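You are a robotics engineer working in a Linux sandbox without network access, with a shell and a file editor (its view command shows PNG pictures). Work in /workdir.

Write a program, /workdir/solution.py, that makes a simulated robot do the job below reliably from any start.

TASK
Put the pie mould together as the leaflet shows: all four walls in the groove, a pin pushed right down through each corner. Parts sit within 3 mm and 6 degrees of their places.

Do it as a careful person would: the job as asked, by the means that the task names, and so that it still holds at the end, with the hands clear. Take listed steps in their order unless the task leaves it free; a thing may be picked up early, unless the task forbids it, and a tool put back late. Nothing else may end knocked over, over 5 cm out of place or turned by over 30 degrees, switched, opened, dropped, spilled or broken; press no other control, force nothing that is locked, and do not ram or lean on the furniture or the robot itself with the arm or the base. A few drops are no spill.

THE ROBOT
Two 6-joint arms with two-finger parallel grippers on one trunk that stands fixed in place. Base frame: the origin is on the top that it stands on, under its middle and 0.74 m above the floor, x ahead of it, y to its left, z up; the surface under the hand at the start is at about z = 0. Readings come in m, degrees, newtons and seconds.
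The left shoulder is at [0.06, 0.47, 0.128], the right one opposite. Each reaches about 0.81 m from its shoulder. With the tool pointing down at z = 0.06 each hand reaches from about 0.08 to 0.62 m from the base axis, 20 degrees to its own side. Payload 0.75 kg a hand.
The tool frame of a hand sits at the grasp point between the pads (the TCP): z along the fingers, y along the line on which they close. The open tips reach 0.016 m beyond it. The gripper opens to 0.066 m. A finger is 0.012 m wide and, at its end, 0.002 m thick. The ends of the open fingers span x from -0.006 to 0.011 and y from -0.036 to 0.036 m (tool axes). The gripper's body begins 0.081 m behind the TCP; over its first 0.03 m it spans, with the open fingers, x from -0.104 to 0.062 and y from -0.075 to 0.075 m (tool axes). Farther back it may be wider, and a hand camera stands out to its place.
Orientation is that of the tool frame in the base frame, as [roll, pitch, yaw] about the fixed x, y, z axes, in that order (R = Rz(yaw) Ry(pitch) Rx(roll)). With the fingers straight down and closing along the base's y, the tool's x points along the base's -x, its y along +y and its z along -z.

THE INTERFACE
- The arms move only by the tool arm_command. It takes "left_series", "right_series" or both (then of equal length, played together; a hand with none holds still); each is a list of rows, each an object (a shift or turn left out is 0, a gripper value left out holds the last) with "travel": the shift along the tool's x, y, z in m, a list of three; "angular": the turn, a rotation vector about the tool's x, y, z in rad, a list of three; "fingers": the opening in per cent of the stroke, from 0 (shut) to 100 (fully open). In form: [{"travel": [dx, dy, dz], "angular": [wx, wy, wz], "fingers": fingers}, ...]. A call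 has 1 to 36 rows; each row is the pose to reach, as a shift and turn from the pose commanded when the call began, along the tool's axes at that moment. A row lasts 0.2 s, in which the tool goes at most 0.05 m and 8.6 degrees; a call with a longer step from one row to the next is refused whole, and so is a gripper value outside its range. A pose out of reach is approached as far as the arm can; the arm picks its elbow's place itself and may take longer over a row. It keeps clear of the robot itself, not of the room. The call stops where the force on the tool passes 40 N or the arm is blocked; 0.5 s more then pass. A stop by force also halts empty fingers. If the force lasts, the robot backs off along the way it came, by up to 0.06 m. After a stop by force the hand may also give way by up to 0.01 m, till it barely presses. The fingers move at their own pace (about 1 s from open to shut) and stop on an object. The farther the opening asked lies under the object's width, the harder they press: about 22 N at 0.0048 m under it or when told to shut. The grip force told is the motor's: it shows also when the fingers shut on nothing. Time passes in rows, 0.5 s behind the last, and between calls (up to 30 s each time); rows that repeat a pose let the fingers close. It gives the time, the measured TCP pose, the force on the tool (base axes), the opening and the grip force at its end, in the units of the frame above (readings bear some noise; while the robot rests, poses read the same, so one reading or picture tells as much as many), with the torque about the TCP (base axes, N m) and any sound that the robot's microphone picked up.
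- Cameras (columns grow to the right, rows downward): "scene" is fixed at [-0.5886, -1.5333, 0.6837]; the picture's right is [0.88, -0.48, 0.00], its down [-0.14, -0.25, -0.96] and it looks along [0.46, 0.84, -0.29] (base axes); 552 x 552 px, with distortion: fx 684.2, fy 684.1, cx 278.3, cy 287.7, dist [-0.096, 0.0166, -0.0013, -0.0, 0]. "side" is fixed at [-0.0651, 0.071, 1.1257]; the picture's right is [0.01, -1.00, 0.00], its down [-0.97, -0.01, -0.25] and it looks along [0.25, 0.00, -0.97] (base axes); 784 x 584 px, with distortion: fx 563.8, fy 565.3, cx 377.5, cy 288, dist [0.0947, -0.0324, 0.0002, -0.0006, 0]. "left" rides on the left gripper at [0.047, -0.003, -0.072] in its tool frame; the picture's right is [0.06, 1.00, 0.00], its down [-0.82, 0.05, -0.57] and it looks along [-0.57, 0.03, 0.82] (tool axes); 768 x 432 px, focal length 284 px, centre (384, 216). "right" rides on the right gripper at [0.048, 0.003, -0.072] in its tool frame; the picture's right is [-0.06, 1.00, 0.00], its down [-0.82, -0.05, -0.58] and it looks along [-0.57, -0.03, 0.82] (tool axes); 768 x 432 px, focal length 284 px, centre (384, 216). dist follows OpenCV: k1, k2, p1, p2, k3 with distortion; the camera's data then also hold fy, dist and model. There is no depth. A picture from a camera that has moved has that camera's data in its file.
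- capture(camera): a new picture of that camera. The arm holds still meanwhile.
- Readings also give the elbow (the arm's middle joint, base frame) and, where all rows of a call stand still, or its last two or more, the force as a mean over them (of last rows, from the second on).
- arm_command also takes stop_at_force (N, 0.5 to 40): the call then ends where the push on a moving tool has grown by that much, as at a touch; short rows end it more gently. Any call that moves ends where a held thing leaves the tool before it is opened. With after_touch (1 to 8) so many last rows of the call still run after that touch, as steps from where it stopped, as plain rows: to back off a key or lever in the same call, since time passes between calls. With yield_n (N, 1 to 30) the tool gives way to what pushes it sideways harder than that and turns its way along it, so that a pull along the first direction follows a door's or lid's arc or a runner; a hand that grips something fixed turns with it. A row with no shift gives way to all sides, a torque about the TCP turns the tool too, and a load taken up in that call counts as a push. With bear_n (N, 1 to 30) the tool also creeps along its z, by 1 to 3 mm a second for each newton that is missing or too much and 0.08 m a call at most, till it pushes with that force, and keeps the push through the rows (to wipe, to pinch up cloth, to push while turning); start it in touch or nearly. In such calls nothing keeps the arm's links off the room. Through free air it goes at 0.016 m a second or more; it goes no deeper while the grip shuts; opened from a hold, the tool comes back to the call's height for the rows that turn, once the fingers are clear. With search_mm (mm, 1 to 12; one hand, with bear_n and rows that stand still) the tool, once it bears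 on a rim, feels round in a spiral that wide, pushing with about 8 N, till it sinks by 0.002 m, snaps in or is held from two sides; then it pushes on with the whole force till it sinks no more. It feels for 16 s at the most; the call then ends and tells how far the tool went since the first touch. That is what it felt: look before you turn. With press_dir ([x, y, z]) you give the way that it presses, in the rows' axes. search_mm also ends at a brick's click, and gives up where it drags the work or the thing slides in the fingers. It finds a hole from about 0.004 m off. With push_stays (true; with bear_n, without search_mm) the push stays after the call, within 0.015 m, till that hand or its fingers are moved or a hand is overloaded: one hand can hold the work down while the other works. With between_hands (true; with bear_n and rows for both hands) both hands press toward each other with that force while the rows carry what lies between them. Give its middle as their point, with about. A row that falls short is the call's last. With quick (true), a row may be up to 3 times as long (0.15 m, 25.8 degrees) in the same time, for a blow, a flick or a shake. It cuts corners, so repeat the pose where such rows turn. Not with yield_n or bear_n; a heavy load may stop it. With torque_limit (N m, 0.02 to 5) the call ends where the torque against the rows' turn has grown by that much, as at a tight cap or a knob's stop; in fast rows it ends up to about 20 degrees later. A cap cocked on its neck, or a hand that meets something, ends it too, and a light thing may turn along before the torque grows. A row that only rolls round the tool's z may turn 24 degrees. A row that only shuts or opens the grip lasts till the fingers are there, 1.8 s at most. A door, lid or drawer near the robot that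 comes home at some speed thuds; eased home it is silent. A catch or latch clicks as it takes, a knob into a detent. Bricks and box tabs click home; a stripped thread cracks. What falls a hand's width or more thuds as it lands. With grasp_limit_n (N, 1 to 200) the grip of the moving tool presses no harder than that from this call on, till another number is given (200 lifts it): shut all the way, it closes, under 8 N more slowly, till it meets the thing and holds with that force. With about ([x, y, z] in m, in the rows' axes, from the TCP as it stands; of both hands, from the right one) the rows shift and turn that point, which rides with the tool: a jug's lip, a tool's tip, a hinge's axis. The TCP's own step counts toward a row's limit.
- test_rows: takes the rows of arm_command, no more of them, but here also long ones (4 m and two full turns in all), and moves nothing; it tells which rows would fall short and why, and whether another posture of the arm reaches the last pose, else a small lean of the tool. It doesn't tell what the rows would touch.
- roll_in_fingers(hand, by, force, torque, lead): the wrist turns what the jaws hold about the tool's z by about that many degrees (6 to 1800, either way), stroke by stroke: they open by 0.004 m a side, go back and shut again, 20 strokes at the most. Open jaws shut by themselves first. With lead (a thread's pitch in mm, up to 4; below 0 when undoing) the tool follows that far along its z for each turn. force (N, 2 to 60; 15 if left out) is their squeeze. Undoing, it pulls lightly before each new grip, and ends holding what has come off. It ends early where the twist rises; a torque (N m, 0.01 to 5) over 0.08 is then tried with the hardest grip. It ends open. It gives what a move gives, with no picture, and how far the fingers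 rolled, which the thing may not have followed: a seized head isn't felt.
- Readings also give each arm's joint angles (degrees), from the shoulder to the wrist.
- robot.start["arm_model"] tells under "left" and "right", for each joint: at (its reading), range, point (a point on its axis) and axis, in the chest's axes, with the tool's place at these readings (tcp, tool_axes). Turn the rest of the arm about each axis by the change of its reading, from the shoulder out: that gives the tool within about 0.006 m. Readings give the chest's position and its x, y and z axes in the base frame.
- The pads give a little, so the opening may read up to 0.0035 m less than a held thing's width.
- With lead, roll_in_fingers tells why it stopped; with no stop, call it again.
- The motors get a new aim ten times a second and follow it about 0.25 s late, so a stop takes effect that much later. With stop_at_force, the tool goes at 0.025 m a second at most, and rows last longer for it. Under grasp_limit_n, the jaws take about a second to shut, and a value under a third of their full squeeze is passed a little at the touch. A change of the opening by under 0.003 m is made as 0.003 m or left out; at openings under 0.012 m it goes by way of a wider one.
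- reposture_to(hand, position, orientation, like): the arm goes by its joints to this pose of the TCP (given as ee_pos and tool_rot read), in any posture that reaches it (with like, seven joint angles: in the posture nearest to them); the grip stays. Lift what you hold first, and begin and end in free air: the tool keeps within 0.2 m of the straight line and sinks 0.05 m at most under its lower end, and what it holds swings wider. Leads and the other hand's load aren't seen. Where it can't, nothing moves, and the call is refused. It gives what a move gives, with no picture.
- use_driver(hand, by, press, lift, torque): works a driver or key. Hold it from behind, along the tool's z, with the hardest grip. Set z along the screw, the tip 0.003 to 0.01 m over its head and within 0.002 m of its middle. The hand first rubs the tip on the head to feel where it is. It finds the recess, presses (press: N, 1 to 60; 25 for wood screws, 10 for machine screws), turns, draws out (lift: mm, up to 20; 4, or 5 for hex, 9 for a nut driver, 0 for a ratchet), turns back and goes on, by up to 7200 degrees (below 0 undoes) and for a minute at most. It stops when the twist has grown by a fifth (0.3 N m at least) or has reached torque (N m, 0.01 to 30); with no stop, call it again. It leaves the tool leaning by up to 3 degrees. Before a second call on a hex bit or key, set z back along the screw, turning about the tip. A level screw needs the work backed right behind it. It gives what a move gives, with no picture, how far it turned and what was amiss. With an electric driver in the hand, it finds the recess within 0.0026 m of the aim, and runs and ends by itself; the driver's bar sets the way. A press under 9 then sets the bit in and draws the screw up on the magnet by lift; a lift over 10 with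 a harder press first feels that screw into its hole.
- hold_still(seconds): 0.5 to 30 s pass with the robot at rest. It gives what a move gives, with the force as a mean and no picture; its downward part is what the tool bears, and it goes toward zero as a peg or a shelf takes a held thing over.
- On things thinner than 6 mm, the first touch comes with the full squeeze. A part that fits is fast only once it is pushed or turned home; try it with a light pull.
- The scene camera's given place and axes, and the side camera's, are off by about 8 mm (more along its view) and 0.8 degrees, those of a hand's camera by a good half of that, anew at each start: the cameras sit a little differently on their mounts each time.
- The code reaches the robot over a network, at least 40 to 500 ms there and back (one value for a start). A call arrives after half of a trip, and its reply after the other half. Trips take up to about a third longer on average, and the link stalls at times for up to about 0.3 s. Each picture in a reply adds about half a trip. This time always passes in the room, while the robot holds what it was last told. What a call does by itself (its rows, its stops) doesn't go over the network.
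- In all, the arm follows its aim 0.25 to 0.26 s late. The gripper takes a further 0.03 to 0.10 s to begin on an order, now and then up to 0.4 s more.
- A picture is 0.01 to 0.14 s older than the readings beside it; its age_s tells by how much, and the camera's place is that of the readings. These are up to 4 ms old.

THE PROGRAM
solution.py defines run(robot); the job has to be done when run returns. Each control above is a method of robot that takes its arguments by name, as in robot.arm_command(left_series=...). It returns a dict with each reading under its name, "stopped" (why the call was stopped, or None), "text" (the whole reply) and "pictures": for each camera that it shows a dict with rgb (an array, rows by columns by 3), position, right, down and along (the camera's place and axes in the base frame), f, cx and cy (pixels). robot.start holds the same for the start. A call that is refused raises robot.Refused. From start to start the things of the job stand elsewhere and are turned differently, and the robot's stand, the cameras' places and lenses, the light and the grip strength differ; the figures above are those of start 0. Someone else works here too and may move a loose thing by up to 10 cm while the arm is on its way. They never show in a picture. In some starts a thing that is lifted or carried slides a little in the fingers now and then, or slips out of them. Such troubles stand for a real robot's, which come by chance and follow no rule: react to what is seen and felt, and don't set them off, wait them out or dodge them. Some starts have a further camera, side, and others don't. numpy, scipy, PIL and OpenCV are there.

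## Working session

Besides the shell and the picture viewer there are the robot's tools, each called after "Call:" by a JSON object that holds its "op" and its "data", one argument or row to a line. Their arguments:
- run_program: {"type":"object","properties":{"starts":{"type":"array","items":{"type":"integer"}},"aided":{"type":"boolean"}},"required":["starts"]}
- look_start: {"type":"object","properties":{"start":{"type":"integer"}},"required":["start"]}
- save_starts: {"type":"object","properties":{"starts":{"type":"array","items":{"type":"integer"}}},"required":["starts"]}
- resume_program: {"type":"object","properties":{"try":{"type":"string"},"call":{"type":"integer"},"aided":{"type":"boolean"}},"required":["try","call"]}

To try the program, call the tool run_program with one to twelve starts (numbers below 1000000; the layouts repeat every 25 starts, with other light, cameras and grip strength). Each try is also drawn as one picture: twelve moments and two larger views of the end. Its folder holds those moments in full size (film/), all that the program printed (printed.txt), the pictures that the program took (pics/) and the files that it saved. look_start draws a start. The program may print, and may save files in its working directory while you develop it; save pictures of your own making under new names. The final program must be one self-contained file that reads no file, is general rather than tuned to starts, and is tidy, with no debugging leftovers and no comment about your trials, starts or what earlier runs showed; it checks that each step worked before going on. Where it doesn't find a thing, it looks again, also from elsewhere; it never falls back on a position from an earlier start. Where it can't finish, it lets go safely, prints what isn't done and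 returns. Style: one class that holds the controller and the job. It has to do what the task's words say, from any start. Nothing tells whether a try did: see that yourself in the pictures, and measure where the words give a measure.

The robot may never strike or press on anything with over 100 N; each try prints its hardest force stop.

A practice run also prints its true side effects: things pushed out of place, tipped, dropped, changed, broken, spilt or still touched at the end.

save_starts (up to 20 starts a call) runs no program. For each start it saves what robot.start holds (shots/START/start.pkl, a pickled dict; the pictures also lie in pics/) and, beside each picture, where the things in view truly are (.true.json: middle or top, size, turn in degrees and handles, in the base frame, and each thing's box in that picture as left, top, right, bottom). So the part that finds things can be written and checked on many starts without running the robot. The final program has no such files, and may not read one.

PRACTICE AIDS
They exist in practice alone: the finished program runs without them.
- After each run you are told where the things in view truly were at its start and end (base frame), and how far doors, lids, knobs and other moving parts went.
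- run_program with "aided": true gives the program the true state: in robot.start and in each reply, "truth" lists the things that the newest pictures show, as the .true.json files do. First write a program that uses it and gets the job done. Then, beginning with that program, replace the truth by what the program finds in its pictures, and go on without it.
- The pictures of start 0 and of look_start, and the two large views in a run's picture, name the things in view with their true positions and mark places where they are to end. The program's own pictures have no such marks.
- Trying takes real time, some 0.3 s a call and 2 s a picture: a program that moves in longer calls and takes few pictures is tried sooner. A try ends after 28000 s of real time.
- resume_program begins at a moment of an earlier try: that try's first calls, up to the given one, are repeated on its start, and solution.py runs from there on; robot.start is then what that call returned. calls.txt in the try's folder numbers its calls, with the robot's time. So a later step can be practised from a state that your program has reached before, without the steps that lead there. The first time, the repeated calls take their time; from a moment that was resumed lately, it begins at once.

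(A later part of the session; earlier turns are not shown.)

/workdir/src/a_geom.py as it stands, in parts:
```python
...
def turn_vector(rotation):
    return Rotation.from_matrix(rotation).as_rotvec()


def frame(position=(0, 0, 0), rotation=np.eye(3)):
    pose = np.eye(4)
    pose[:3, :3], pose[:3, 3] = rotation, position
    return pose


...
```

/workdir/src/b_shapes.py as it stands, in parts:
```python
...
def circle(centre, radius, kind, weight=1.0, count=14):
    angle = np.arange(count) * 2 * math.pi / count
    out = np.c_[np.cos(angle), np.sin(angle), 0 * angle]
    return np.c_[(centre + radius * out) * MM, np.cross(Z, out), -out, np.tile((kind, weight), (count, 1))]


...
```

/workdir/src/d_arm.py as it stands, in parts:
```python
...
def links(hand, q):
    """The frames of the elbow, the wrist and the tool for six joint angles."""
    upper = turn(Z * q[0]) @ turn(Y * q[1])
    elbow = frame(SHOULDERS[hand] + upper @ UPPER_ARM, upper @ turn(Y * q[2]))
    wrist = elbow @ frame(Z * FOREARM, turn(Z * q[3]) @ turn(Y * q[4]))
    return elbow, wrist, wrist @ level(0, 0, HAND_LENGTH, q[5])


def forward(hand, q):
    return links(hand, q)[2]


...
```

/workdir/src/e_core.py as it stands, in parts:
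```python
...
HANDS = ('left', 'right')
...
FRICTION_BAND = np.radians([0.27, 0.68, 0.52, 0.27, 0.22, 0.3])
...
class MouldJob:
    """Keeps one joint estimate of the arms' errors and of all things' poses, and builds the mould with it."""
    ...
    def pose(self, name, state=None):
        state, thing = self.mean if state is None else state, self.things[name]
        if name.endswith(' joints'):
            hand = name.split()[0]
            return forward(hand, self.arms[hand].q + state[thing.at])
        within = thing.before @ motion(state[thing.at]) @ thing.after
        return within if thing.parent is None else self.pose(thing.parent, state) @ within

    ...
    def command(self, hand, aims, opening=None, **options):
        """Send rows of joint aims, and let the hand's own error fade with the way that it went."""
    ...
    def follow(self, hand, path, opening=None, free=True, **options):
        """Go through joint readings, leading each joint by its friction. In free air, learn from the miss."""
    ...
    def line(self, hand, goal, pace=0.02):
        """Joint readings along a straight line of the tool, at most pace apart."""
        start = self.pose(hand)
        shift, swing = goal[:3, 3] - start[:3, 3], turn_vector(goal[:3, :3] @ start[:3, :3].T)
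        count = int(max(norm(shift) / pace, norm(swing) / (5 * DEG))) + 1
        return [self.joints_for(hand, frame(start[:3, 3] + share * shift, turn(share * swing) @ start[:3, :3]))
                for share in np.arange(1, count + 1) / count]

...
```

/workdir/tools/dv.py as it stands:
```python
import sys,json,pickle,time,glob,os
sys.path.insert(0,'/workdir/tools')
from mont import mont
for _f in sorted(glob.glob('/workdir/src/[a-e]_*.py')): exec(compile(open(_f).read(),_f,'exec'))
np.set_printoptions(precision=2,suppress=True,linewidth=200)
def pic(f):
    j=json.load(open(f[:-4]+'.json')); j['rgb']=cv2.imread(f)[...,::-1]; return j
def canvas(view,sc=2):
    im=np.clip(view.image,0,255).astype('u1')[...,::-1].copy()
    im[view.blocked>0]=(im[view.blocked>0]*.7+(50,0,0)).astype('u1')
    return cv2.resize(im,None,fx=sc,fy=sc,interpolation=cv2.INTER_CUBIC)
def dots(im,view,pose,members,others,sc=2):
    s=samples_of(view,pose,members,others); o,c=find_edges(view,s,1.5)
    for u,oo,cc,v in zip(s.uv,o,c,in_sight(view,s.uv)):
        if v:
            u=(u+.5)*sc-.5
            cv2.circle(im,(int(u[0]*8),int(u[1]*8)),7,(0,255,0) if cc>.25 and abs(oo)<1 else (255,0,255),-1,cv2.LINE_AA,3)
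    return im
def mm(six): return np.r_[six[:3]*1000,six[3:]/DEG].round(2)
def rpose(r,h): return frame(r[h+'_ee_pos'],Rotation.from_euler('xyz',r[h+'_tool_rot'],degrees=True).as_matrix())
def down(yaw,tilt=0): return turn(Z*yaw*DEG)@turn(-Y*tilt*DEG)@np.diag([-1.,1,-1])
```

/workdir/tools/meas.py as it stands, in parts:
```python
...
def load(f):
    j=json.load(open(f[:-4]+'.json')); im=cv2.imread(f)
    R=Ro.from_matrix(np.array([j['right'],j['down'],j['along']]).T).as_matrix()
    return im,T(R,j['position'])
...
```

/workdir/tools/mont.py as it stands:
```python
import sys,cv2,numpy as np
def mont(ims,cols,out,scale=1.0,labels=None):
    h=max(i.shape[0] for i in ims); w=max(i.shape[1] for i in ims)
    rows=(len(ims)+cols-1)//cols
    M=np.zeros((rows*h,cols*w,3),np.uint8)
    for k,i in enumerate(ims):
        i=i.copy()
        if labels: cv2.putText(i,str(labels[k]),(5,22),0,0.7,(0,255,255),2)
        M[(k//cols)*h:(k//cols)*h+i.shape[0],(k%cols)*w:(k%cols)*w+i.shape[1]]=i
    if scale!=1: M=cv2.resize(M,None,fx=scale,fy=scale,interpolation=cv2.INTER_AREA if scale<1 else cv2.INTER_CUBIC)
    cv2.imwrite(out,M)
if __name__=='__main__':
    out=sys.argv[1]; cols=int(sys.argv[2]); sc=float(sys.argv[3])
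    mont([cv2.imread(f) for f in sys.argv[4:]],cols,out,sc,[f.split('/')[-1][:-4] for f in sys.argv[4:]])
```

```bash
cd /workdir/runs/007_start0; cut -c1-190 printed.txt | head -100; python3 ../../tools/mont.py ../../view/m.png 2 .62 o00{3,5,7}.jpg o01{0,5,6}.jpg o02{0,1}.jpg
```

```text
  o1 l left fingers m 0.74 n 118 |x| 1.6 d [-9.58  1.03  7.33  0.14 -0.19  0.09] sd [0.1  0.08 0.17 0.2  0.24 0.19] 0.2s
  o2 r right fingers m 0.76 n 118 |x| 1.4 d [ 6.67  0.37 -7.9  -0.35 -0.01 -0.15] sd [0.06 0.06 0.11 0.15 0.17 0.11] 0.3s
    f r 19 err [-2.3 -1.3  0.3 -0.2 -0.3 -0.1] dq [ 0.37 -0.6   0.41 -0.34  0.07  0.5 ] [2.5 1.4 1. ] 0.0661 
[[ 0.48  0.87  0.    0.26]
 [-0.87  0.48  0.   -0.29]
 [ 0.    0.    1.    0.01]
 [ 0.    0.    0.    1.  ]] [[ 0.48 -0.87  0.    0.26]
 [-0.87 -0.48  0.   -0.29]
 [ 0.    0.   -1.    0.11]
 [ 0.    0.    0.    1.  ]]
    f r 6 err [ 1.9 -0.4 -4.6 -0.5  0.2 -0. ] dq [-0.18  0.79  0.18 -0.21 -0.51 -0.12] [-0.1 -0.1  0.3] 0.0661 
    f r 1 err [ 0.4 -0.7  2.8  0.3 -0.1 -0. ] dq [-0.28 -0.33 -0.25  0.16  0.34 -0.32] [ 0.1  0.1 -1.6] 0.0661 
    f r 1 err [ 0.9  0.5 -1.8 -0.4 -0.  -0. ] dq [ 0.21  0.49 -0.1  -0.36 -0.1   0.31] [0.3 1.  1.2] 0.0661 
  o3 r narrow rack m 0.67 n 266 |x| 1.8 d [-12.95  -5.85   3.18  -0.96   3.77  -0.64] sd [0.11 0.13 0.2  0.11 0.13 0.1 ] 0.5s
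    f r 2 err [-0.8  0.2  0.1 -0.2 -0.1 -0.2] dq [ 0.27 -0.07  0.03 -0.17  0.05  0.57] [ 0.1 -0.1  0.2] 0.04 
  o4 r narrow rack m 0.60 n 238 |x| 0.4 d [-0.21  0.26  0.07  0.03  0.13 -0.02] sd [0.09 0.11 0.13 0.09 0.09 0.09] 0.6s
  o4 r short 1 m 0.60 n 88 |x| 0.4 d [-0.12 -0.08  0.06 -0.05  0.07  0.1 ] sd [0.22 0.26 0.23 0.21 0.18 0.16] 0.1s
    f r 2 err [ 1.6  0.4  0.5 -0.1  0.1  0. ] dq [-0.15  0.33 -0.44 -0.01  0.27 -0.16] [-0.9  1.   0.4] 0.04 
    f r 1 err [ 0.4 -0.8  1.3  0.2 -0.5  0.1] dq [-0.04 -0.51  0.22 -0.2  -0.22 -0.06] [1.9 1.4 0.3] 0.04 
    f r 1 err [-1.3  0.3 -1.1  0.1  0.3 -0. ] dq [ 0.02  0.09  0.16  0.33 -0.04 -0.09] [-0.7 -1.5 -0.7] 0.04 
    f r 1 err [ 0.3 -0.3  2.1  0.  -0.2  0.1] dq [-0.02 -0.28 -0.18 -0.1   0.34 -0.08] [ 0.2  0.3 -1.7] 0.04 
    f r 1 err [-2.2 -0.7 -2.6 -0.   0.4 -0. ] dq [ 0.03  0.07  0.5   0.27 -0.25 -0.07] [-0.1  0.7  1.5] 0.04 
  o5 r narrow rack m 0.56 n 221 |x| 0.7 d [-0.66 -0.41 -0.05 -0.1   0.06  0.1 ] sd [0.07 0.09 0.09 0.07 0.08 0.07] 0.4s
  o5 r short 1 m 0.55 n 84 |x| 0.4 d [-0.04 -0.06  0.08 -0.04  0.03  0.02] sd [0.2  0.2  0.18 0.15 0.15 0.11] 0.1s
    f r 1 err [ 1.  -1.4 -0.3 -0.7  0.   0.2] dq [ 0.03  0.31 -0.27 -0.63  0.42  0.12] [-1.6 -1.9 -0.6] 0.04 
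    f r 1 err [-0.6  1.7  0.1  0.6  0.  -0. ] dq [ 0.04 -0.11  0.1   0.5  -0.34 -0.21] [1.9 0.7 0.6] 0.04 
    f r 1 err [-0.8 -0.6 -2.1 -0.3  0.4  0.2] dq [ 0.01  0.33  0.11 -0.    0.02 -0.23] [-2.3 -1.4 -0.3] 0.04 
    f r 1 err [ 0.8 -0.1  2.9  0.  -0.3 -0.1] dq [-0.03 -0.33 -0.3  -0.17  0.4   0.18] [-0.4  0.6 -1.7] 0.04 
    f r 1 err [-1.2 -0.2 -1.8 -0.2  0.5 -0.2] dq [0.03 0.33 0.06 0.15 0.13 0.21] [-0.9 -0.1  2. ] 0.04 
width 0.0022
  o6 r narrow rack m 0.64 n 65 |x| 0.4 d [ 0.18 -0.93 -0.   -0.06  0.01 -0.  ] sd [0.12 0.22 0.96 0.49 0.48 0.13] 0.2s
  o6 r short 1 m 0.54 n 64 |x| 0.2 d [ 0.06 -0.13 -0.02  0.13  0.16  0.05] sd [0.27 0.33 0.26 0.25 0.24 0.15] 0.1s
in hand [ 0.6   0.09 -3.1   0.63 -0.13  0.01]
    f r 12 err [-0.5 -1.9  1.   0.  -0.5  0. ] dq [-0.02 -0.59  0.31 -0.29 -0.11 -0.04] [-0.6  0.2 -2.9] 0.0022 
truth short mould wall [([0.257, -0.291, 0.163], -61.0, 0), ([0.31, -0.263, 0.052], -61.0, 0)]
  o7 r short 1 m 0.42 n 64 |x| 0.7 d [-0.06 -0.51  0.63 -0.46  0.1  -0.09] sd [0.27 0.36 0.51 0.26 0.25 0.17] 0.3s
    f l 19 err [-2.1 -0.4  0.1 -0.3 -0.3 -0.1] dq [-0.39 -0.47  0.44  0.03 -0.39 -0.29] [ 2.  -1.5  2. ] 0.0661 
    f l 6 err [ 2.1  1.9 -4.9  1.2 -0.1  0. ] dq [ 0.13  0.64 -0.06  0.95  0.33 -0.4 ] [-0.6 -0.8  1.3] 0.0661 
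    f l 1 err [ 0.3  0.6  0.6 -0.2 -0.3 -0. ] dq [ 0.05 -0.25  0.2   0.01 -0.21  0.2 ] [ 1.2 -1.2 -1. ] 0.0661 
  o8 l base m 0.69 n 247 |x| 1.5 d [-3.16 -5.9  -2.62 -3.36 -0.21 -1.07] sd [0.38 0.11 0.38 0.35 0.16 0.09] 0.4s
    f r 6 err [ 0.9 -0.1 -4.1 -1.  -0.3  0.4] dq [ 0.24  0.66 -0.   -0.68  0.11 -0.12] [-1.4 -2.9 -1.5] 0.0022 
    f r 1 err [-1.   0.1  2.   0.1  0.  -0.2] dq [ 0.11 -0.18 -0.18  0.1   0.25  0.33] [ 0.4  0.3 -1.3] 0.0022 
    f r 18 err [ 2.9 -1.9 -3.9 -0.5  0.1  0.3] dq [-0.43  0.24  0.41 -0.06 -0.13 -0.73] [-0.4 -3.5 -0.7] 0.0022 
    f r 1 err [-3.1  0.6  1.  -0.2  0.3 -0.1] dq [ 0.32  0.08 -0.3   0.26  0.43  0.41] [ 0.2 -0.2 -1.8] 0.0022 
    f r 1 err [ 2.7 -0.2 -1.   0.2 -0.2 -0.3] dq [-0.31 -0.07  0.27 -0.12 -0.48  0.01] [ 1.4  2.6 -0.9] 0.0022 
    f r 1 err [-2.1 -0.4 -0.5 -0.2  0.2  0.2] dq [ 0.19 -0.01  0.11  0.16  0.11 -0.01] [-0.8 -2.2 -0.8] 0.0022 
  o9 l base m 0.63 n 246 |x| 4.9 d [ 0.23 -1.21 -0.3   0.05 -0.03  0.08] sd [0.29 0.11 0.29 0.26 0.12 0.08] 0.5s
  o9 l short 1 m 0.34 n 52 |x| 2.1 d [13.92 -7.52 -3.96  0.15  0.19 -0.46] sd [0.77 3.37 0.69 1.   0.6  1.63] 0.2s
  o10 r base m 0.66 n 232 |x| 2.6 d [ -7.45 -12.9    2.67   0.99  -0.42   1.43] sd [0.14 0.11 0.35 0.28 0.27 0.08] 0.4s
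  o10 r short 1 m 0.44 n 64 |x| 0.6 d [ 0.03 -0.04  0.01 -0.03 -0.1   0.02] sd [0.21 0.26 0.37 0.21 0.18 0.13] 0.1s
    f r 3 err [ 0.1 -0.2  0.4 -0.2 -0.2 -0.1] dq [ 0.1   0.03 -0.14 -0.29  0.25  0.28] [-0.6  1.3 -0.1] 0.0022 
    f r 1 err [ 0.2  0.2 -1.8  0.2  0.1 -0. ] dq [-0.09  0.06  0.29  0.15 -0.49 -0.13] [0.  1.7 1. ] 0.0022 
    f r 1 err [ 1.  -0.8  2.1 -0.1 -0.3 -0. ] dq [-0.01 -0.19 -0.17 -0.35  0.41  0.14] [ 0.2 -0.1 -1.7] 0.0022 
    f r 1 err [-2.   0.9 -0.4  0.2  0.4  0.2] dq [ 0.08  0.04  0.05  0.47 -0.16 -0.24] [ 0.2 -0.3 -0.1] 0.0022 
    f r 1 err [ 2.4 -0.9 -0.3 -0.4 -0.1 -0.2] dq [-0.29  0.2  -0.23 -0.19  0.42 -0.01] [ 0.1 -2.6 -1.3] 0.0022 
  o11 l base m 0.65 n 246 |x| 3.0 d [ 0.1  -0.63 -0.08 -0.15 -0.04  0.04] sd [0.25 0.1  0.25 0.21 0.1  0.06] 0.3s
  o11 l short 1 m 0.34 n 48 |x| 1.3 d [-1.59  0.16 -0.63  0.05  0.01  0.05] sd [0.7  1.4  0.63 0.64 0.51 0.6 ] 0.1s
  o12 r base m 0.71 n 178 |x| 1.5 d [0.54 2.36 0.04 0.68 0.06 0.17] sd [0.11 0.1  0.32 0.31 0.17 0.08] 0.4s
  o12 r short 1 m 0.47 n 63 |x| 0.2 d [ 0.03 -0.01  0.01  0.   -0.04 -0.01] sd [0.17 0.22 0.3  0.18 0.14 0.11] 0.1s
REL [-3.34 -1.79  0.76  0.24 -0.76  0.4 ] in hand [ 0.55  0.01 -3.74  0.17 -0.16  0.1 ]
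    f r 1 err [-0.5  1.8 -0.4  0.2 -0.1 -0.3] dq [ 0.15  0.14 -0.12 -0.04 -0.3   0.44] [0.2 0.  0.1] 0.0022 
    f r 1 err [-1.1 -2.1 -1.3 -0.6  0.5  0.1] dq [-0.09  0.14  0.09  0.31  0.53 -0.25] [ 0.9  2.  -1.6] 0.0022 
    f r 1 err [ 1.2  2.4  2.3  0.9 -0.3  0.2] dq [-0.08 -0.28 -0.06  0.03 -0.61 -0.31] [ 0.8 -0.7 -2.4] 0.0022 
    f r 1 err [-0.3 -1.3 -2.5 -0.3 -0.1 -0.2] dq [ 0.07  0.1   0.35 -0.16 -0.17  0.33] [0.1 0.2 0.9] 0.0022 
    f r 1 err [-1.2  0.3  1.4  0.1  0.1  0. ] dq [ 0.1  -0.12 -0.1   0.15  0.19  0.02] [ 0.1  0.1 -1.9] 0.0022 
  o13 l base m 0.66 n 246 |x| 2.0 d [ 0.11 -0.35 -0.13 -0.01 -0.04  0.03] sd [0.23 0.09 0.22 0.19 0.09 0.06] 0.3s
  o13 l short 1 m 0.38 n 51 |x| 1.0 d [-0.74 -0.   -0.56  0.01 -0.06  0.04] sd [0.57 0.99 0.48 0.49 0.44 0.45] 0.2s
  o14 r base m 0.73 n 167 |x| 1.8 d [ 0.01 -1.1  -0.63 -0.5   0.28 -0.06] sd [0.12 0.09 0.24 0.24 0.15 0.07] 0.5s
  o14 r short 1 m 0.44 n 63 |x| 0.3 d [ 0.   -0.02  0.    0.   -0.01 -0.02] sd [0.16 0.2  0.25 0.16 0.12 0.1 ] 0.2s
REL [ 0.66 -0.26 -0.84 -0.36  0.62 -0.11] in hand [ 0.52  0.03 -3.58  0.18 -0.16  0.12]
    f r 1 err [ 1.6 -0.6 -0.1 -0.2 -0.3  0.2] dq [-0.08  0.06 -0.07 -0.36  0.15 -0.1 ] [-0.3 -3.  -0.7] 0.0022 
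    f r 1 err [-1.5  1.2 -0.6  0.4  0.5 -0.3] dq [-0.04 -0.01  0.17  0.64 -0.46 -0.01] [ 0.9  3.  -0.5] 0.0022 
    f r 1 err [ 0.3 -0.9  1.8 -0.3 -0.2  0.2] dq [ 0.04 -0.1  -0.22 -0.27  0.57  0.01] [-0.2  0.  -2.4] 0.0022 
    f r 1 err [-1.1 -0.3 -1.5  0.  -0.1 -0.2] dq [ 0.17 -0.03  0.35 -0.05 -0.38  0.42] [ 0.3 -0.4 -0.3] 0.0022 
    f r 1 err [-1.5 -0.1  1.4 -0.1  0.4  0.2] dq [ 0.05 -0.07 -0.16  0.33  0.41 -0.19] [-0.3 -3.5 -0.8] 0.0022 
  o15 l base m 0.67 n 246 |x| 1.6 d [ 0.07 -0.23 -0.08 -0.03 -0.02  0.01] sd [0.2  0.09 0.2  0.16 0.08 0.05] 0.4s
  o15 l short 1 m 0.42 n 52 |x| 1.0 d [-0.84 -0.06 -0.4   0.01  0.13 -0.  ] sd [0.54 0.92 0.45 0.46 0.4  0.43] 0.1s
  o16 r base m 0.74 n 167 |x| 1.2 d [ 0.67  0.55  0.24 -0.08 -0.18  0.14] sd [0.11 0.09 0.23 0.23 0.14 0.07] 0.6s
  o16 r short 1 m 0.41 n 63 |x| 0.1 d [ 0.    0.01 -0.01  0.01 -0.01 -0.01] sd [0.14 0.19 0.23 0.15 0.11 0.1 ] 0.2s
REL [ 0.44 -0.51 -0.95  0.32  0.3   0.03] in hand [ 0.51  0.03 -3.54  0.19 -0.15  0.13]
truth short mould wall [([0.154, -0.073, 0.061], 177.0, 1), ([0.31, -0.263, 0.052], -61.0, 0)]
truth mould base [([0.159, 0.019, 0.007], 88.0, 0)]
    f r 1 err [ 1.   0.2 -1.5  0.4 -0.1 -0.1] dq [-0.14 -0.06  0.4   0.03 -0.73 -0.08] [0.7 0.  0.5] 0.0022 
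    f r 1 err [-0.4 -0.2  0.3 -0.2  0.   0. ] dq [ 0.05  0.05 -0.14 -0.01  0.28  0.05] [-0.3 -2.7 -0.8] 0.0022 
    f r 1 err [ 0.4  1.  -0.1  0.1 -0.2  0. ] dq [ 0.1   0.09 -0.13 -0.23 -0.14  0.16] [0.7 0.2 0.9] 0.0022 
    f r 1 err [-0.6 -1.  -0.3 -0.5  0.1  0. ] dq [ 0.08  0.12 -0.12 -0.06  0.48  0.08] [ 0.4  2.9 -1.4] 0.0022 
    f r 1 err [-0.8  1.1  0.6  0.3  0.2 -0. ] dq [-0.01 -0.03 -0.06  0.35 -0.15 -0.15] [ 0.   2.8 -0.8] 0.0022 
    f r 4 err [ 2.3  0.6  1.2  0.2 -0.2 -0. ] dq [-0.22 -0.05 -0.18 -0.16 -0.03 -0.13] [-0.9  0.   3. ] 0.0022 
  o17 l base m 0.64 n 242 |x| 0.6 d [ 0.23 -0.49 -0.1  -0.01 -0.01  0.14] sd [0.23 0.11 0.19 0.14 0.08 0.09] 0.4s
  o17 l short 1 m 0.41 n 60 |x| 0.6 d [-0.65  0.04 -0.12  0.04  0.05  0.01] sd [0.56 1.07 0.48 0.54 0.43 0.51] 0.1s
REL [  2.44   0.71   9.21  -0.36  -0.27 179.85]
    f r 4 err [ 0.2 -0.1 -0.8 -0.3 -0.1 -0.4] dq [ 0.05  0.21 -0.15 -0.19  0.21  0.49] [-0.4 -1.1  1.5] 0.0022 
  o18 l base m 0.65 n 234 |x| 0.4 d [ 0.02 -0.09 -0.07 -0.02 -0.    0.03] sd [0.22 0.11 0.18 0.13 0.08 0.09] 0.4s
  o18 l short 1 m 0.45 n 60 |x| 0.6 d [-0.41  0.03 -0.12  0.05 -0.01  0.01] sd [0.52 1.18 0.52 0.62 0.43 0.59] 0.3s
REL [  0.64  -0.56   1.18  -0.13   0.55 179.63]
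    f r 3 err [ 0.7  1.1  2.6 -0.1 -0.1 -0.2] dq [ 0.02  0.04 -0.59 -0.19  0.57  0.36] [-1.2 -1.6  7.9] 0.0022 
  o19 l base m 0.65 n 225 |x| 0.4 d [ 0.05 -0.02 -0.06 -0.02 -0.01 -0.01] sd [0.22 0.11 0.17 0.13 0.07 0.1 ] 0.9s
  o19 l short 1 m 0.44 n 59 |x| 0.2 d [-0.13  0.12 -0.07  0.08  0.    0.01] sd [0.51 1.25 0.55 0.67 0.44 0.65] 0.4s
REL [  1.01   0.95  -0.43  -0.24   0.22 179.77]
    f r 6 err [-0.8  1.4  2.6  0.2 -0.  -0.4] dq [ 0.14 -0.07 -0.41  0.03  0.21  0.54] [ 0.7 -0.1 -1.6] 0.0202 
```

View /workdir/view/m.png

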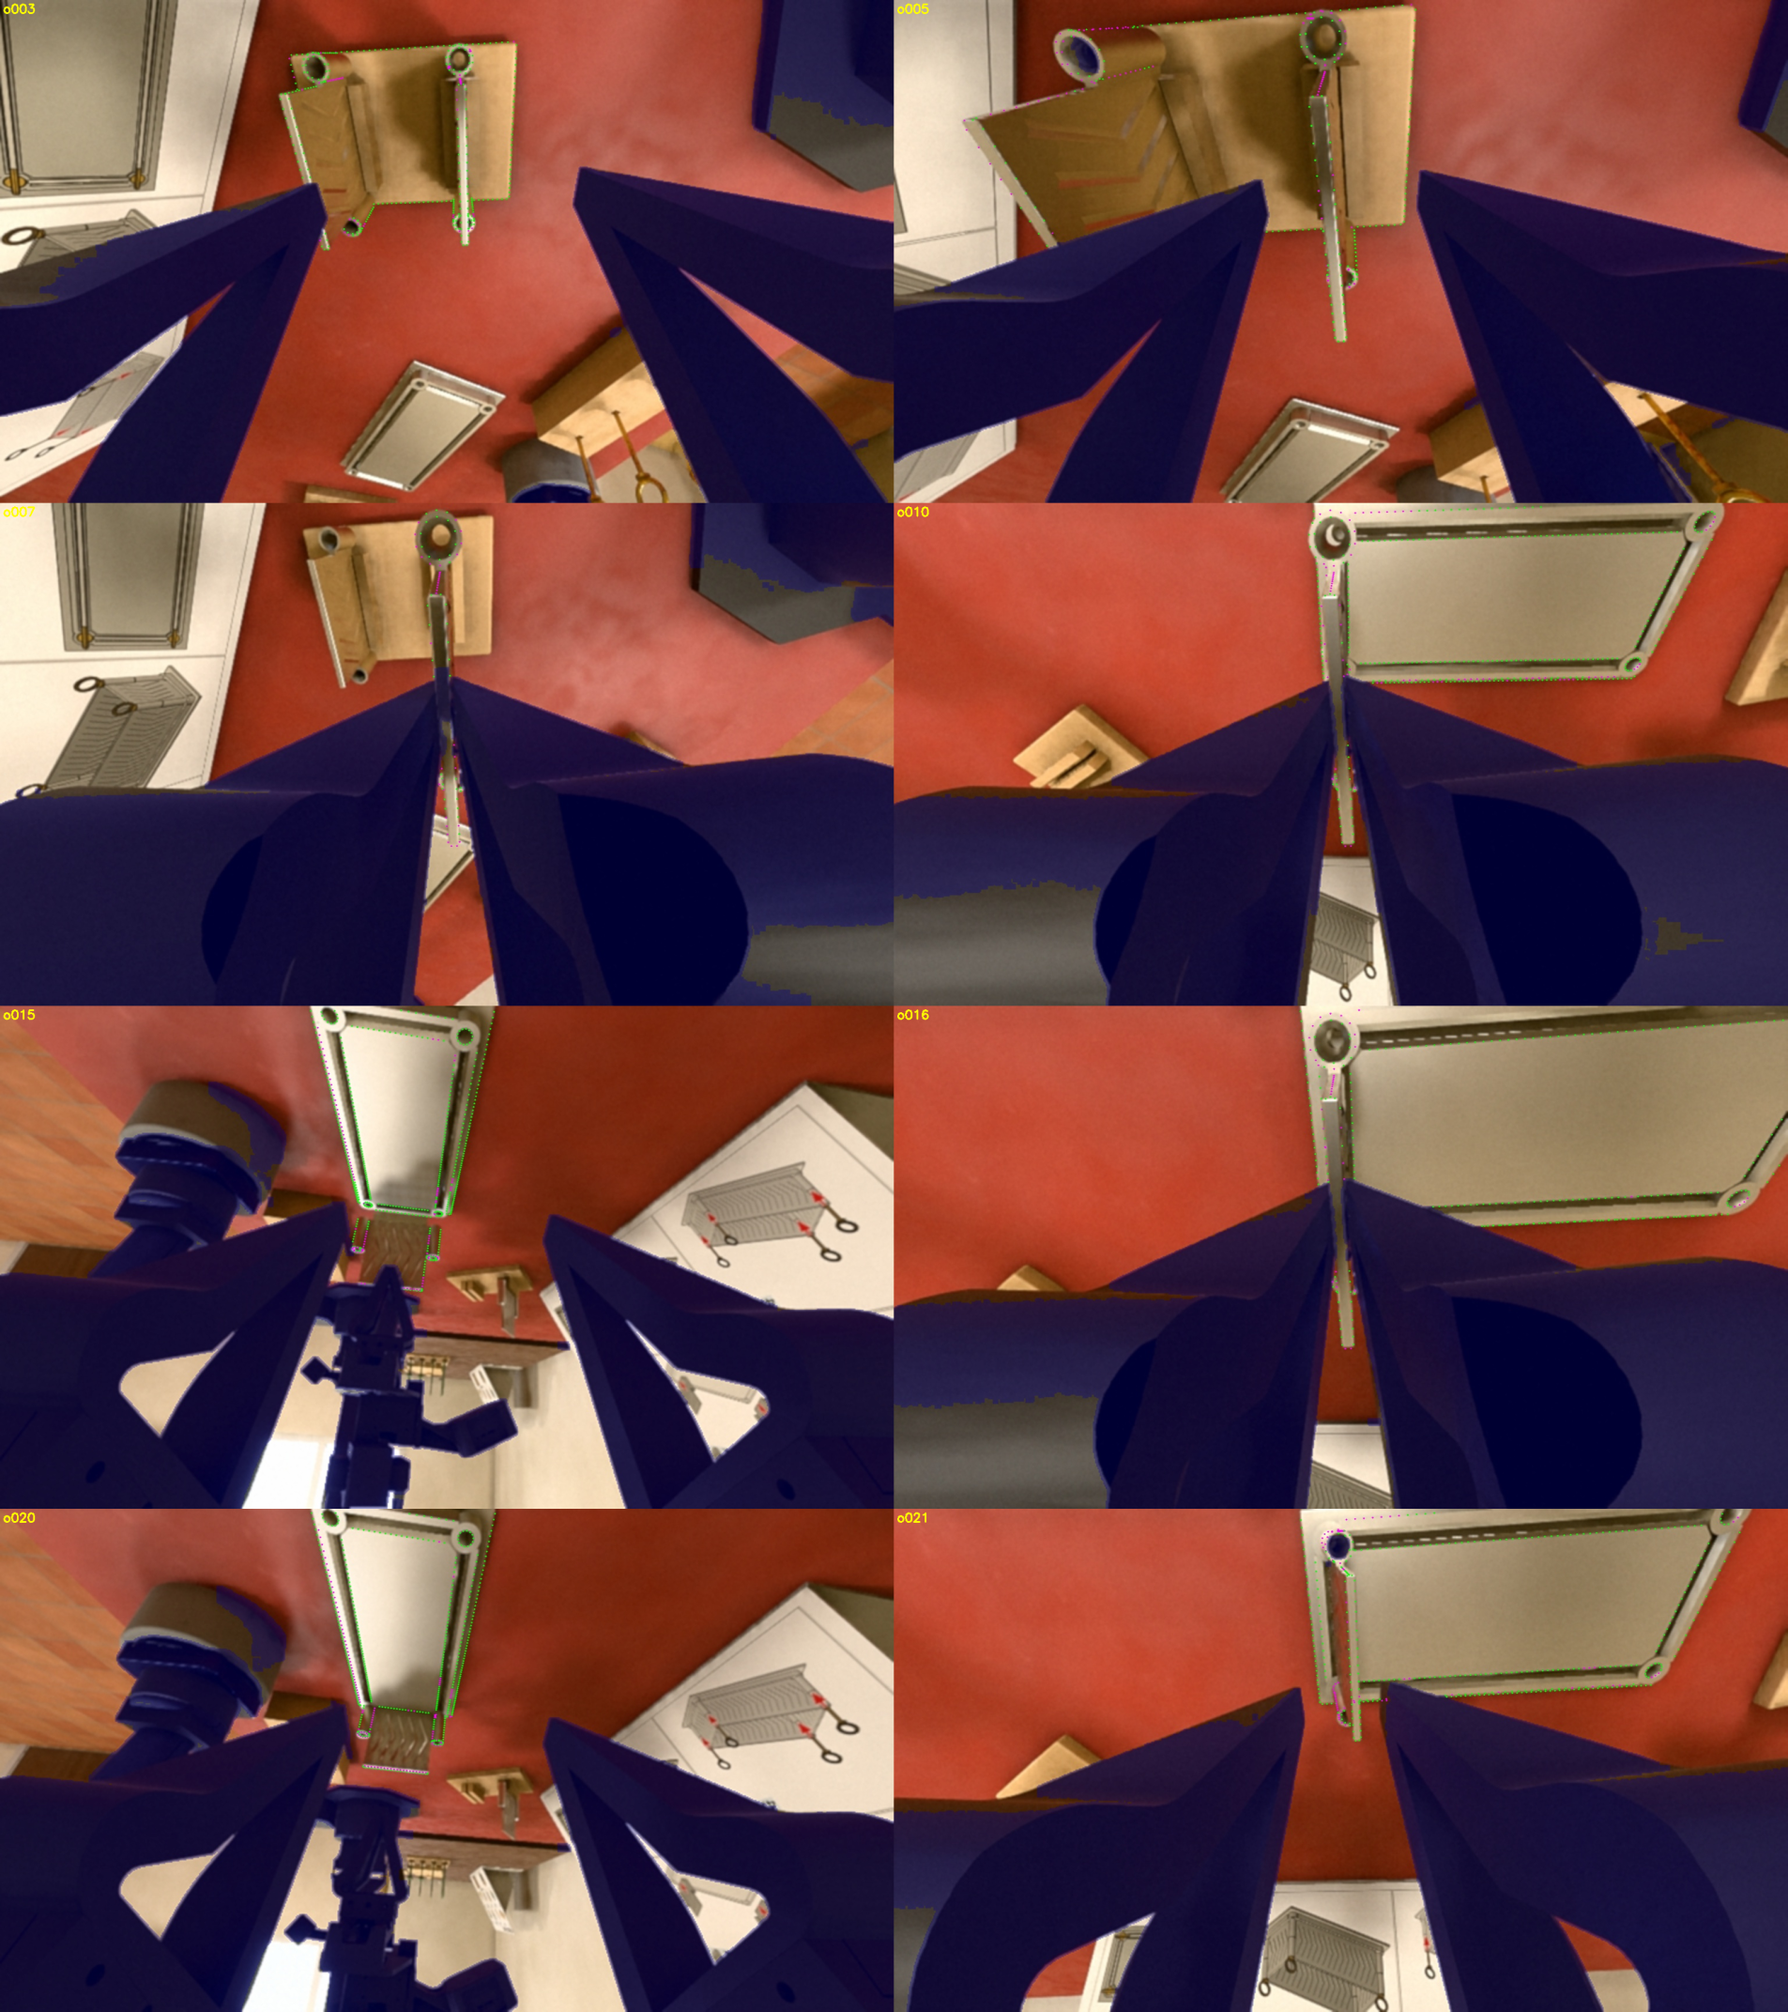

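```bash
cd /workdir
cp solution.py tools/exp1.py; cat > solution.py <<'E'
import sys; sys.path.insert(0,'/workdir/tools')
from xl3 import *
def run(robot):
    s=MouldJob(robot); rng=np.random.default_rng(1); L=[]
    for h in HANDS: s.follow(h,s.line(h,frame(Z*.05)@s.pose(h)))
    for h,p,yaw in (('left',(.2,.0,.19),-90),('right',(.2,-.28,.19),90)):
        if h=='left': s.follow('right',s.line('right',frame((.25,-.35,.25),down(60)),.03))
        else: s.follow('left',s.line('left',frame((.25,.35,.25),down(-60)),.03))
        s.follow(h,s.line(h,frame(p,down(yaw)),.03))
        A=s.arms[h]; a0=A.aim.copy()
        for i in range(75):
            n=(1,3,7)[i%3]; a=a0+rng.uniform(-1,1,6)*FRICTION_BAND*2.5; old,q0=A.aim.copy(),A.q.copy()
            s.command(h,[old+(a-old)*(k+1)/n for k in range(n)])
            q1=A.q.copy()
            if i%5==0: s.command(h,[A.aim]*3)
            L.append((h,n,old,a,q0,q1,A.q.copy()))
    pickle.dump(L,open('L.pkl','wb'))
E
```

```text
(no output)
```

Call:
{"op": "run_program", "data": {
  "starts": [0,3,6],
  "aided": true
}}

```text
start 0: the program ran to its end; ended at 248 s after 186 calls; force stops 0; side effects: none; picture: runs/008_start0/film.png
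truly, at the start (base frame, m): mould base middle [0.159, 0.019, 0.007], turned 88.0 degrees; short mould wall middle [0.26, -0.29, 0.052], turned -61.0 degrees; long mould wall middle [0.132, 0.275, 0.052], turned -81.0 degrees; short mould wall middle [0.312, -0.261, 0.052], turned -61.0 degrees; long mould wall middle [0.191, 0.285, 0.052], turned -81.0 degrees; corner pin middle [0.042, -0.1, 0.058], turned -95.0 degrees; corner pin middle [0.035, -0.145, 0.058], turned -95.0 degrees; corner pin middle [0.031, -0.19, 0.058], turned -95.0 degrees; corner pin middle [0.027, -0.237, 0.058], turned -95.0 degrees; narrow rack middle [0.286, -0.276, 0.015], turned -61.0 degrees; wide rack middle [0.161, 0.28, 0.015], turned -81.0 degrees; leaflet middle [0.491, -0.119, 0.133], turned -94.0 degrees
truly, at the end (base frame, m): mould base middle [0.159, 0.019, 0.007], turned 88.0 degrees; short mould wall middle [0.26, -0.29, 0.052], turned -61.0 degrees; long mould wall middle [0.132, 0.275, 0.052], turned -81.0 degrees; short mould wall middle [0.312, -0.261, 0.052], turned -61.0 degrees; long mould wall middle [0.191, 0.285, 0.052], turned -81.0 degrees; corner pin middle [0.042, -0.1, 0.058], turned -95.0 degrees; corner pin middle [0.035, -0.145, 0.058], turned -95.0 degrees; corner pin middle [0.031, -0.19, 0.058], turned -95.0 degrees; corner pin middle [0.027, -0.237, 0.058], turned -95.0 degrees; narrow rack middle [0.286, -0.276, 0.015], turned -61.0 degrees; pin block middle [0.034, -0.169, 0.018], turned -95.0 degrees; wide rack middle [0.161, 0.28, 0.015], turned -81.0 degrees; leaflet middle [0.491, -0.119, 0.133], turned -94.0 degrees

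start 3: the program ran to its end; ended at 272 s after 186 calls; force stops 0; side effects: none; picture: runs/008_start3/film.png
truly, at the start (base frame, m): mould base middle [0.195, 0.041, 0.007], turned -21.0 degrees; short mould wall middle [0.148, 0.237, 0.052], turned 73.0 degrees; long mould wall middle [0.067, -0.19, 0.052], turned 103.0 degrees; short mould wall middle [0.091, 0.255, 0.052], turned 73.0 degrees; long mould wall middle [0.009, -0.203, 0.052], turned 103.0 degrees; corner pin middle [0.263, 0.25, 0.058], turned 79.0 degrees; corner pin middle [0.274, 0.294, 0.058], turned 79.0 degrees; corner pin middle [0.283, 0.338, 0.058], turned 79.0 degrees; corner pin middle [0.292, 0.385, 0.058], turned 79.0 degrees; pin block middle [0.278, 0.318, 0.018], turned 79.0 degrees; narrow rack middle [0.12, 0.246, 0.015], turned 73.0 degrees; wide rack middle [0.038, -0.196, 0.015], turned 103.0 degrees
truly, at the end (base frame, m): mould base middle [0.195, 0.041, 0.007], turned -21.0 degrees; short mould wall middle [0.148, 0.237, 0.052], turned 73.0 degrees; long mould wall middle [0.067, -0.19, 0.052], turned 103.0 degrees; short mould wall middle [0.091, 0.255, 0.052], turned 73.0 degrees; long mould wall middle [0.009, -0.203, 0.052], turned 103.0 degrees; corner pin middle [0.263, 0.25, 0.058], turned 79.0 degrees; corner pin middle [0.274, 0.294, 0.058], turned 79.0 degrees; corner pin middle [0.283, 0.338, 0.058], turned 79.0 degrees; corner pin middle [0.292, 0.385, 0.058], turned 79.0 degrees; pin block middle [0.278, 0.318, 0.018], turned 79.0 degrees; wide rack middle [0.038, -0.196, 0.015], turned 103.0 degrees; narrow rack middle [0.12, 0.246, 0.015], turned 73.0 degrees; leaflet middle [-0.199, -0.105, 0.133], turned 93.0 degrees

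start 6: the program ran to its end; ended at 284 s after 186 calls; force stops 0; side effects: none; picture: runs/008_start6/film.png
truly, at the start (base frame, m): mould base middle [0.22, -0.022, 0.007], turned -34.0 degrees; short mould wall middle [0.085, 0.186, 0.052], turned 111.0 degrees; long mould wall middle [0.119, -0.235, 0.052], turned 123.0 degrees; short mould wall middle [0.029, 0.164, 0.052], turned 111.0 degrees; long mould wall middle [0.069, -0.268, 0.052], turned 123.0 degrees; corner pin middle [0.223, 0.236, 0.058], turned 82.0 degrees; corner pin middle [0.232, 0.28, 0.058], turned 82.0 degrees; corner pin middle [0.238, 0.325, 0.058], turned 82.0 degrees; corner pin middle [0.244, 0.372, 0.058], turned 82.0 degrees; pin block middle [0.234, 0.304, 0.018], turned 82.0 degrees; wide rack middle [0.094, -0.251, 0.015], turned 123.0 degrees; narrow rack middle [0.057, 0.175, 0.015], turned 111.0 degrees
truly, at the end (base frame, m): mould base middle [0.22, -0.022, 0.007], turned -34.0 degrees; short mould wall middle [0.085, 0.186, 0.052], turned 111.0 degrees; long mould wall middle [0.119, -0.235, 0.052], turned 123.0 degrees; short mould wall middle [0.029, 0.164, 0.052], turned 111.0 degrees; long mould wall middle [0.069, -0.268, 0.052], turned 123.0 degrees; corner pin middle [0.223, 0.236, 0.058], turned 82.0 degrees; corner pin middle [0.232, 0.28, 0.058], turned 82.0 degrees; corner pin middle [0.238, 0.325, 0.058], turned 82.0 degrees; corner pin middle [0.244, 0.372, 0.058], turned 82.0 degrees; wide rack middle [0.094, -0.251, 0.015], turned 123.0 degrees; pin block middle [0.234, 0.304, 0.018], turned 82.0 degrees; narrow rack middle [0.057, 0.175, 0.015], turned 111.0 degrees
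```

```bash
cd /workdir/tools; cat > t7.py <<'E'
from dv import *
W=300;H=200
im=np.full((H*6,W*6,3),255,'u1'); r=0
for st in (0,3,6):
    L=pickle.load(open(f'/workdir/runs/008_start{st}/L.pkl','rb'))
    for h in HANDS:
        D=[l for l in L if l[0]==h]; n=np.array([l[1] for l in D]); a=np.array([l[3] for l in D])/DEG; q0,q1,q2=(np.array([l[k] for l in D])/DEG for k in (4,5,6))
        print(st,h,'creep',np.abs(q2-q1)[::5].mean(0))
        for j in range(6):
            e=a[:,j]-q0[:,j]; c=np.median(a[:,j]-q1[:,j]); d=q1[:,j]-q0[:,j]; sc=FRICTION_BAND[j]/DEG*4
            o=np.array([j*W+W/2,r*H+H/2]); cv2.line(im,(j*W,int(o[1])),(j*W+W,int(o[1])),(200,200,200)); cv2.rectangle(im,(j*W,r*H),(j*W+W,r*H+H),0)
            for x,y,k in zip(e-c,d,n): cv2.circle(im,(int(o[0]+x/sc*W/2),int(o[1]-y/sc*H/2*1.3)),2,{1:(0,0,255),3:(0,160,0),7:(255,0,0)}[k],-1)
            t=''
            for k in (1,3,7):
                best=min((np.sqrt(np.mean((np.sign(e-cc)*np.maximum(abs(e-cc)-b,0)-d)[n==k]**2)),b) for b in np.arange(0,1.3,.02) for cc in c+np.arange(-.3,.3,.03))
                t+=f'{best[1]:.2f}({best[0]:.2f}) '
            cv2.putText(im,t,(j*W+3,r*H+14),0,.45,0)
        r+=1
cv2.imwrite('/workdir/view/m.png',im)
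E
python3 t7.py
```

```text
0 left creep [0.02 0.07 0.05 0.03 0.07 0.05]
0 right creep [0.04 0.03 0.03 0.04 0.04 0.05]
3 left creep [0.02 0.06 0.11 0.04 0.07 0.03]
3 right creep [0.03 0.05 0.06 0.03 0.05 0.03]
6 left creep [0.03 0.05 0.05 0.06 0.08 0.04]
6 right creep [0.04 0.06 0.04 0.03 0.04 0.03]
```

View /workdir/view/m.png

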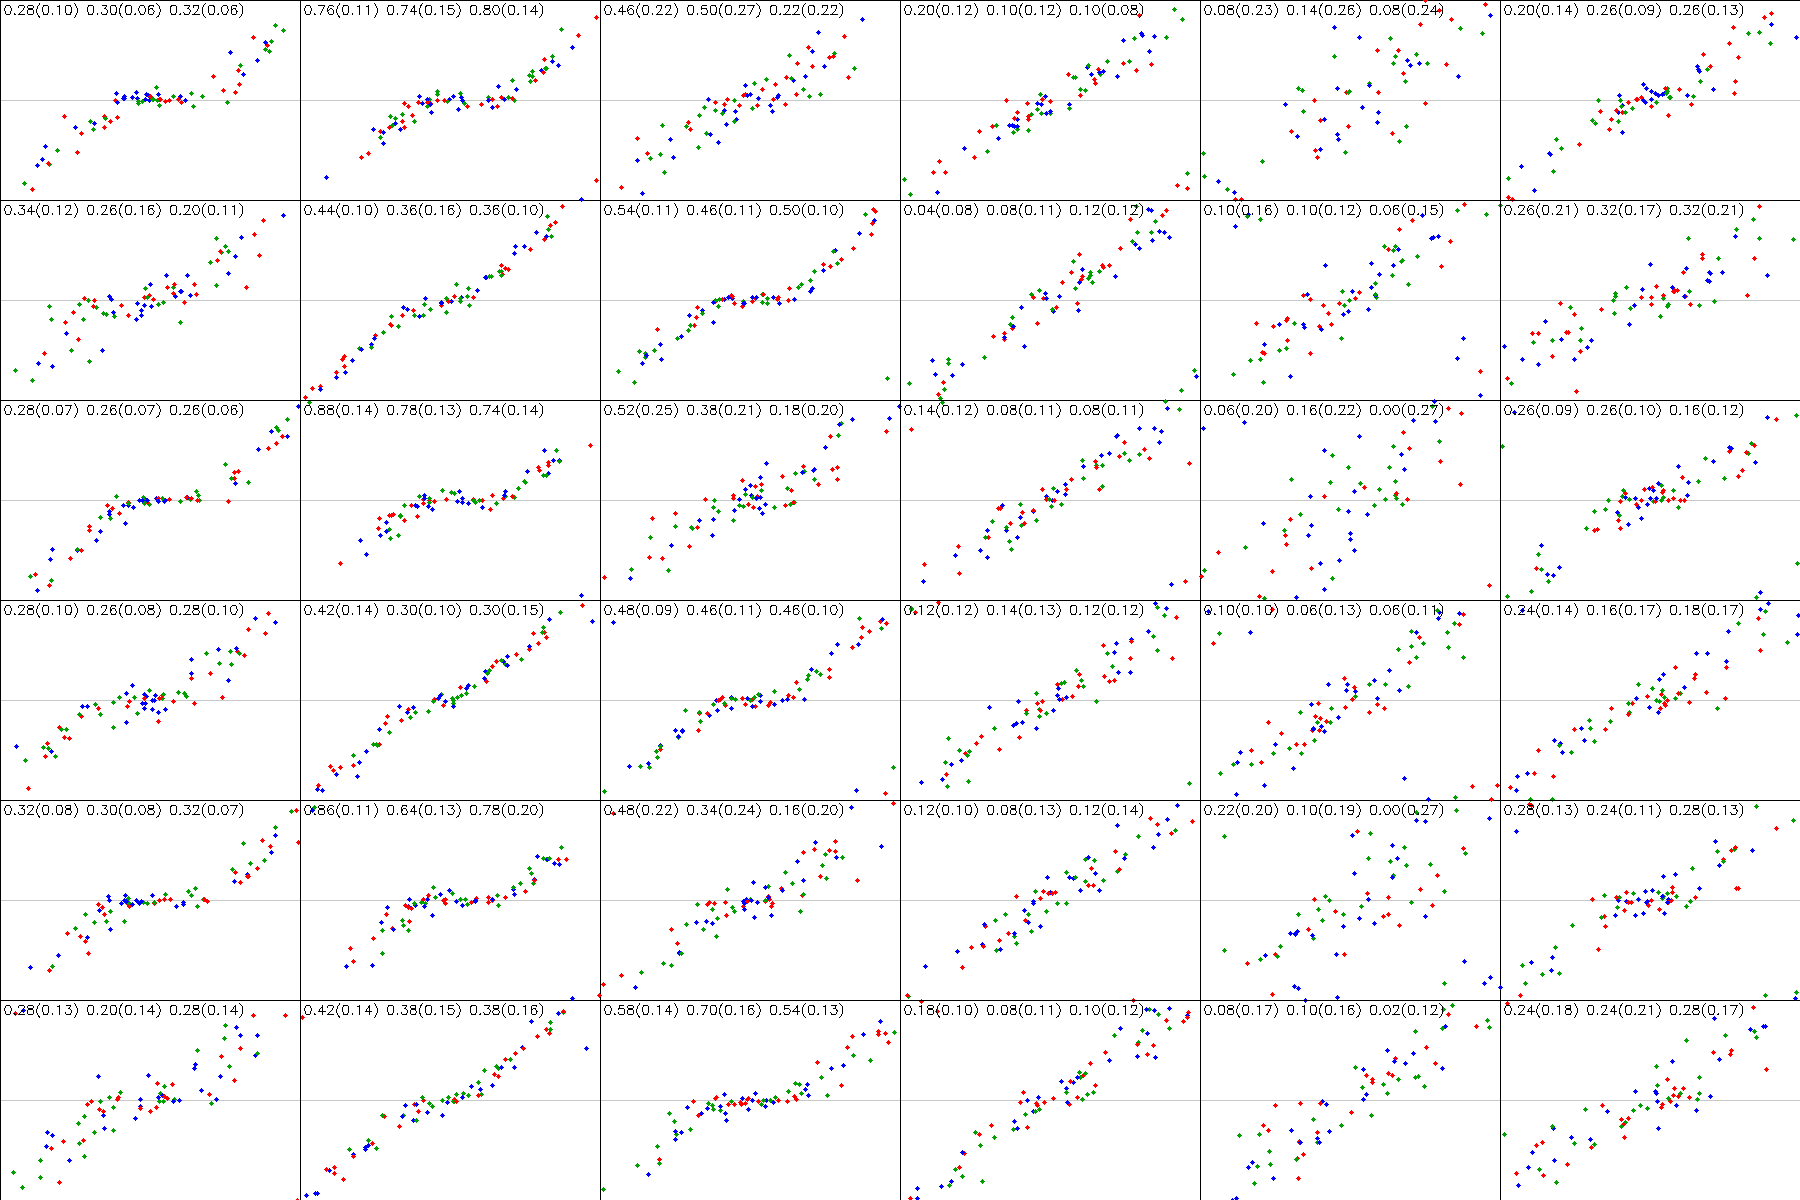

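```bash
cd /workdir/tools; cat > t5.py <<'E'
from dv import *
def rq(r,h): return np.array(r[h+'_joint angles'])[[0,1,3,4,5,6]]*DEG*((-1,1,1,-1,1,-1) if h=='left' else 1)
for run in (4,5,6):
  st,log=pickle.load(open(f'/workdir/runs/00{run}_start0/log.pkl','rb'))
  for h in HANDS:
    R=[r for n,k,r in log if n=='arm_command']
    e=np.array([np.r_[(forward(h,rq(r,h))[:3,3]-r[h+'_ee_pos']),turn_vector(forward(h,rq(r,h))[:3,:3]@rpose(r,h)[:3,:3].T)] for r in R])
    el=np.array([links(h,rq(r,h))[0][:3,3]-r[h+'_elbow'] for r in R])
    print(run,h,mm(e.mean(0)),mm(e.std(0)),'elbow',el.mean(0)*1000,el.std(0)*1000)
    if run==6 and h=='left':
        for k in ('_ee_pos','_tool_rot','_joint angles','_elbow','_force'): print(k,np.abs([r[h+k] for r in R]).std(0)*(1000 if 'pos' in k or 'elb' in k else 1))
E
python3 t5.py
```

```text
4 left [ 0.12 -0.25  0.03  0.02  0.04 -0.06] [0.22 0.22 0.33 0.06 0.05 0.06] elbow [ 0.22 -0.27  0.23] [0.27 0.32 0.4 ]
4 right [ 0.4   0.04 -0.09 -0.02  0.01  0.04] [0.27 0.21 0.19 0.03 0.04 0.05] elbow [0.34 0.18 0.16] [0.19 0.2  0.26]
5 left [ 0.33 -0.16  0.05  0.01  0.06 -0.  ] [0.15 0.16 0.28 0.03 0.06 0.02] elbow [ 0.37 -0.01  0.1 ] [0.37 0.39 0.15]
5 right [ 0.2   0.26  0.06 -0.03 -0.    0.04] [0.29 0.21 0.31 0.05 0.06 0.05] elbow [0.28 0.37 0.05] [0.34 0.33 0.34]
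6 left [ 0.27 -0.11  0.12  0.01  0.07  0.01] [0.14 0.06 0.26 0.03 0.04 0.  ] elbow [ 0.52 -0.21  0.05] [0.4  0.41 0.03]
_ee_pos [0.03 0.06 0.04]
_tool_rot [0. 0. 0.]
_joint angles [0.   0.05 0.   0.   0.   0.   0.  ]
_elbow [0.45 0.55 0.04]
_force [0.29 0.31 0.32]
6 right [ 0.2   0.26 -0.18 -0.05 -0.01  0.04] [0.31 0.25 0.3  0.06 0.05 0.05] elbow [ 0.16  0.47 -0.28] [0.35 0.31 0.34]
```

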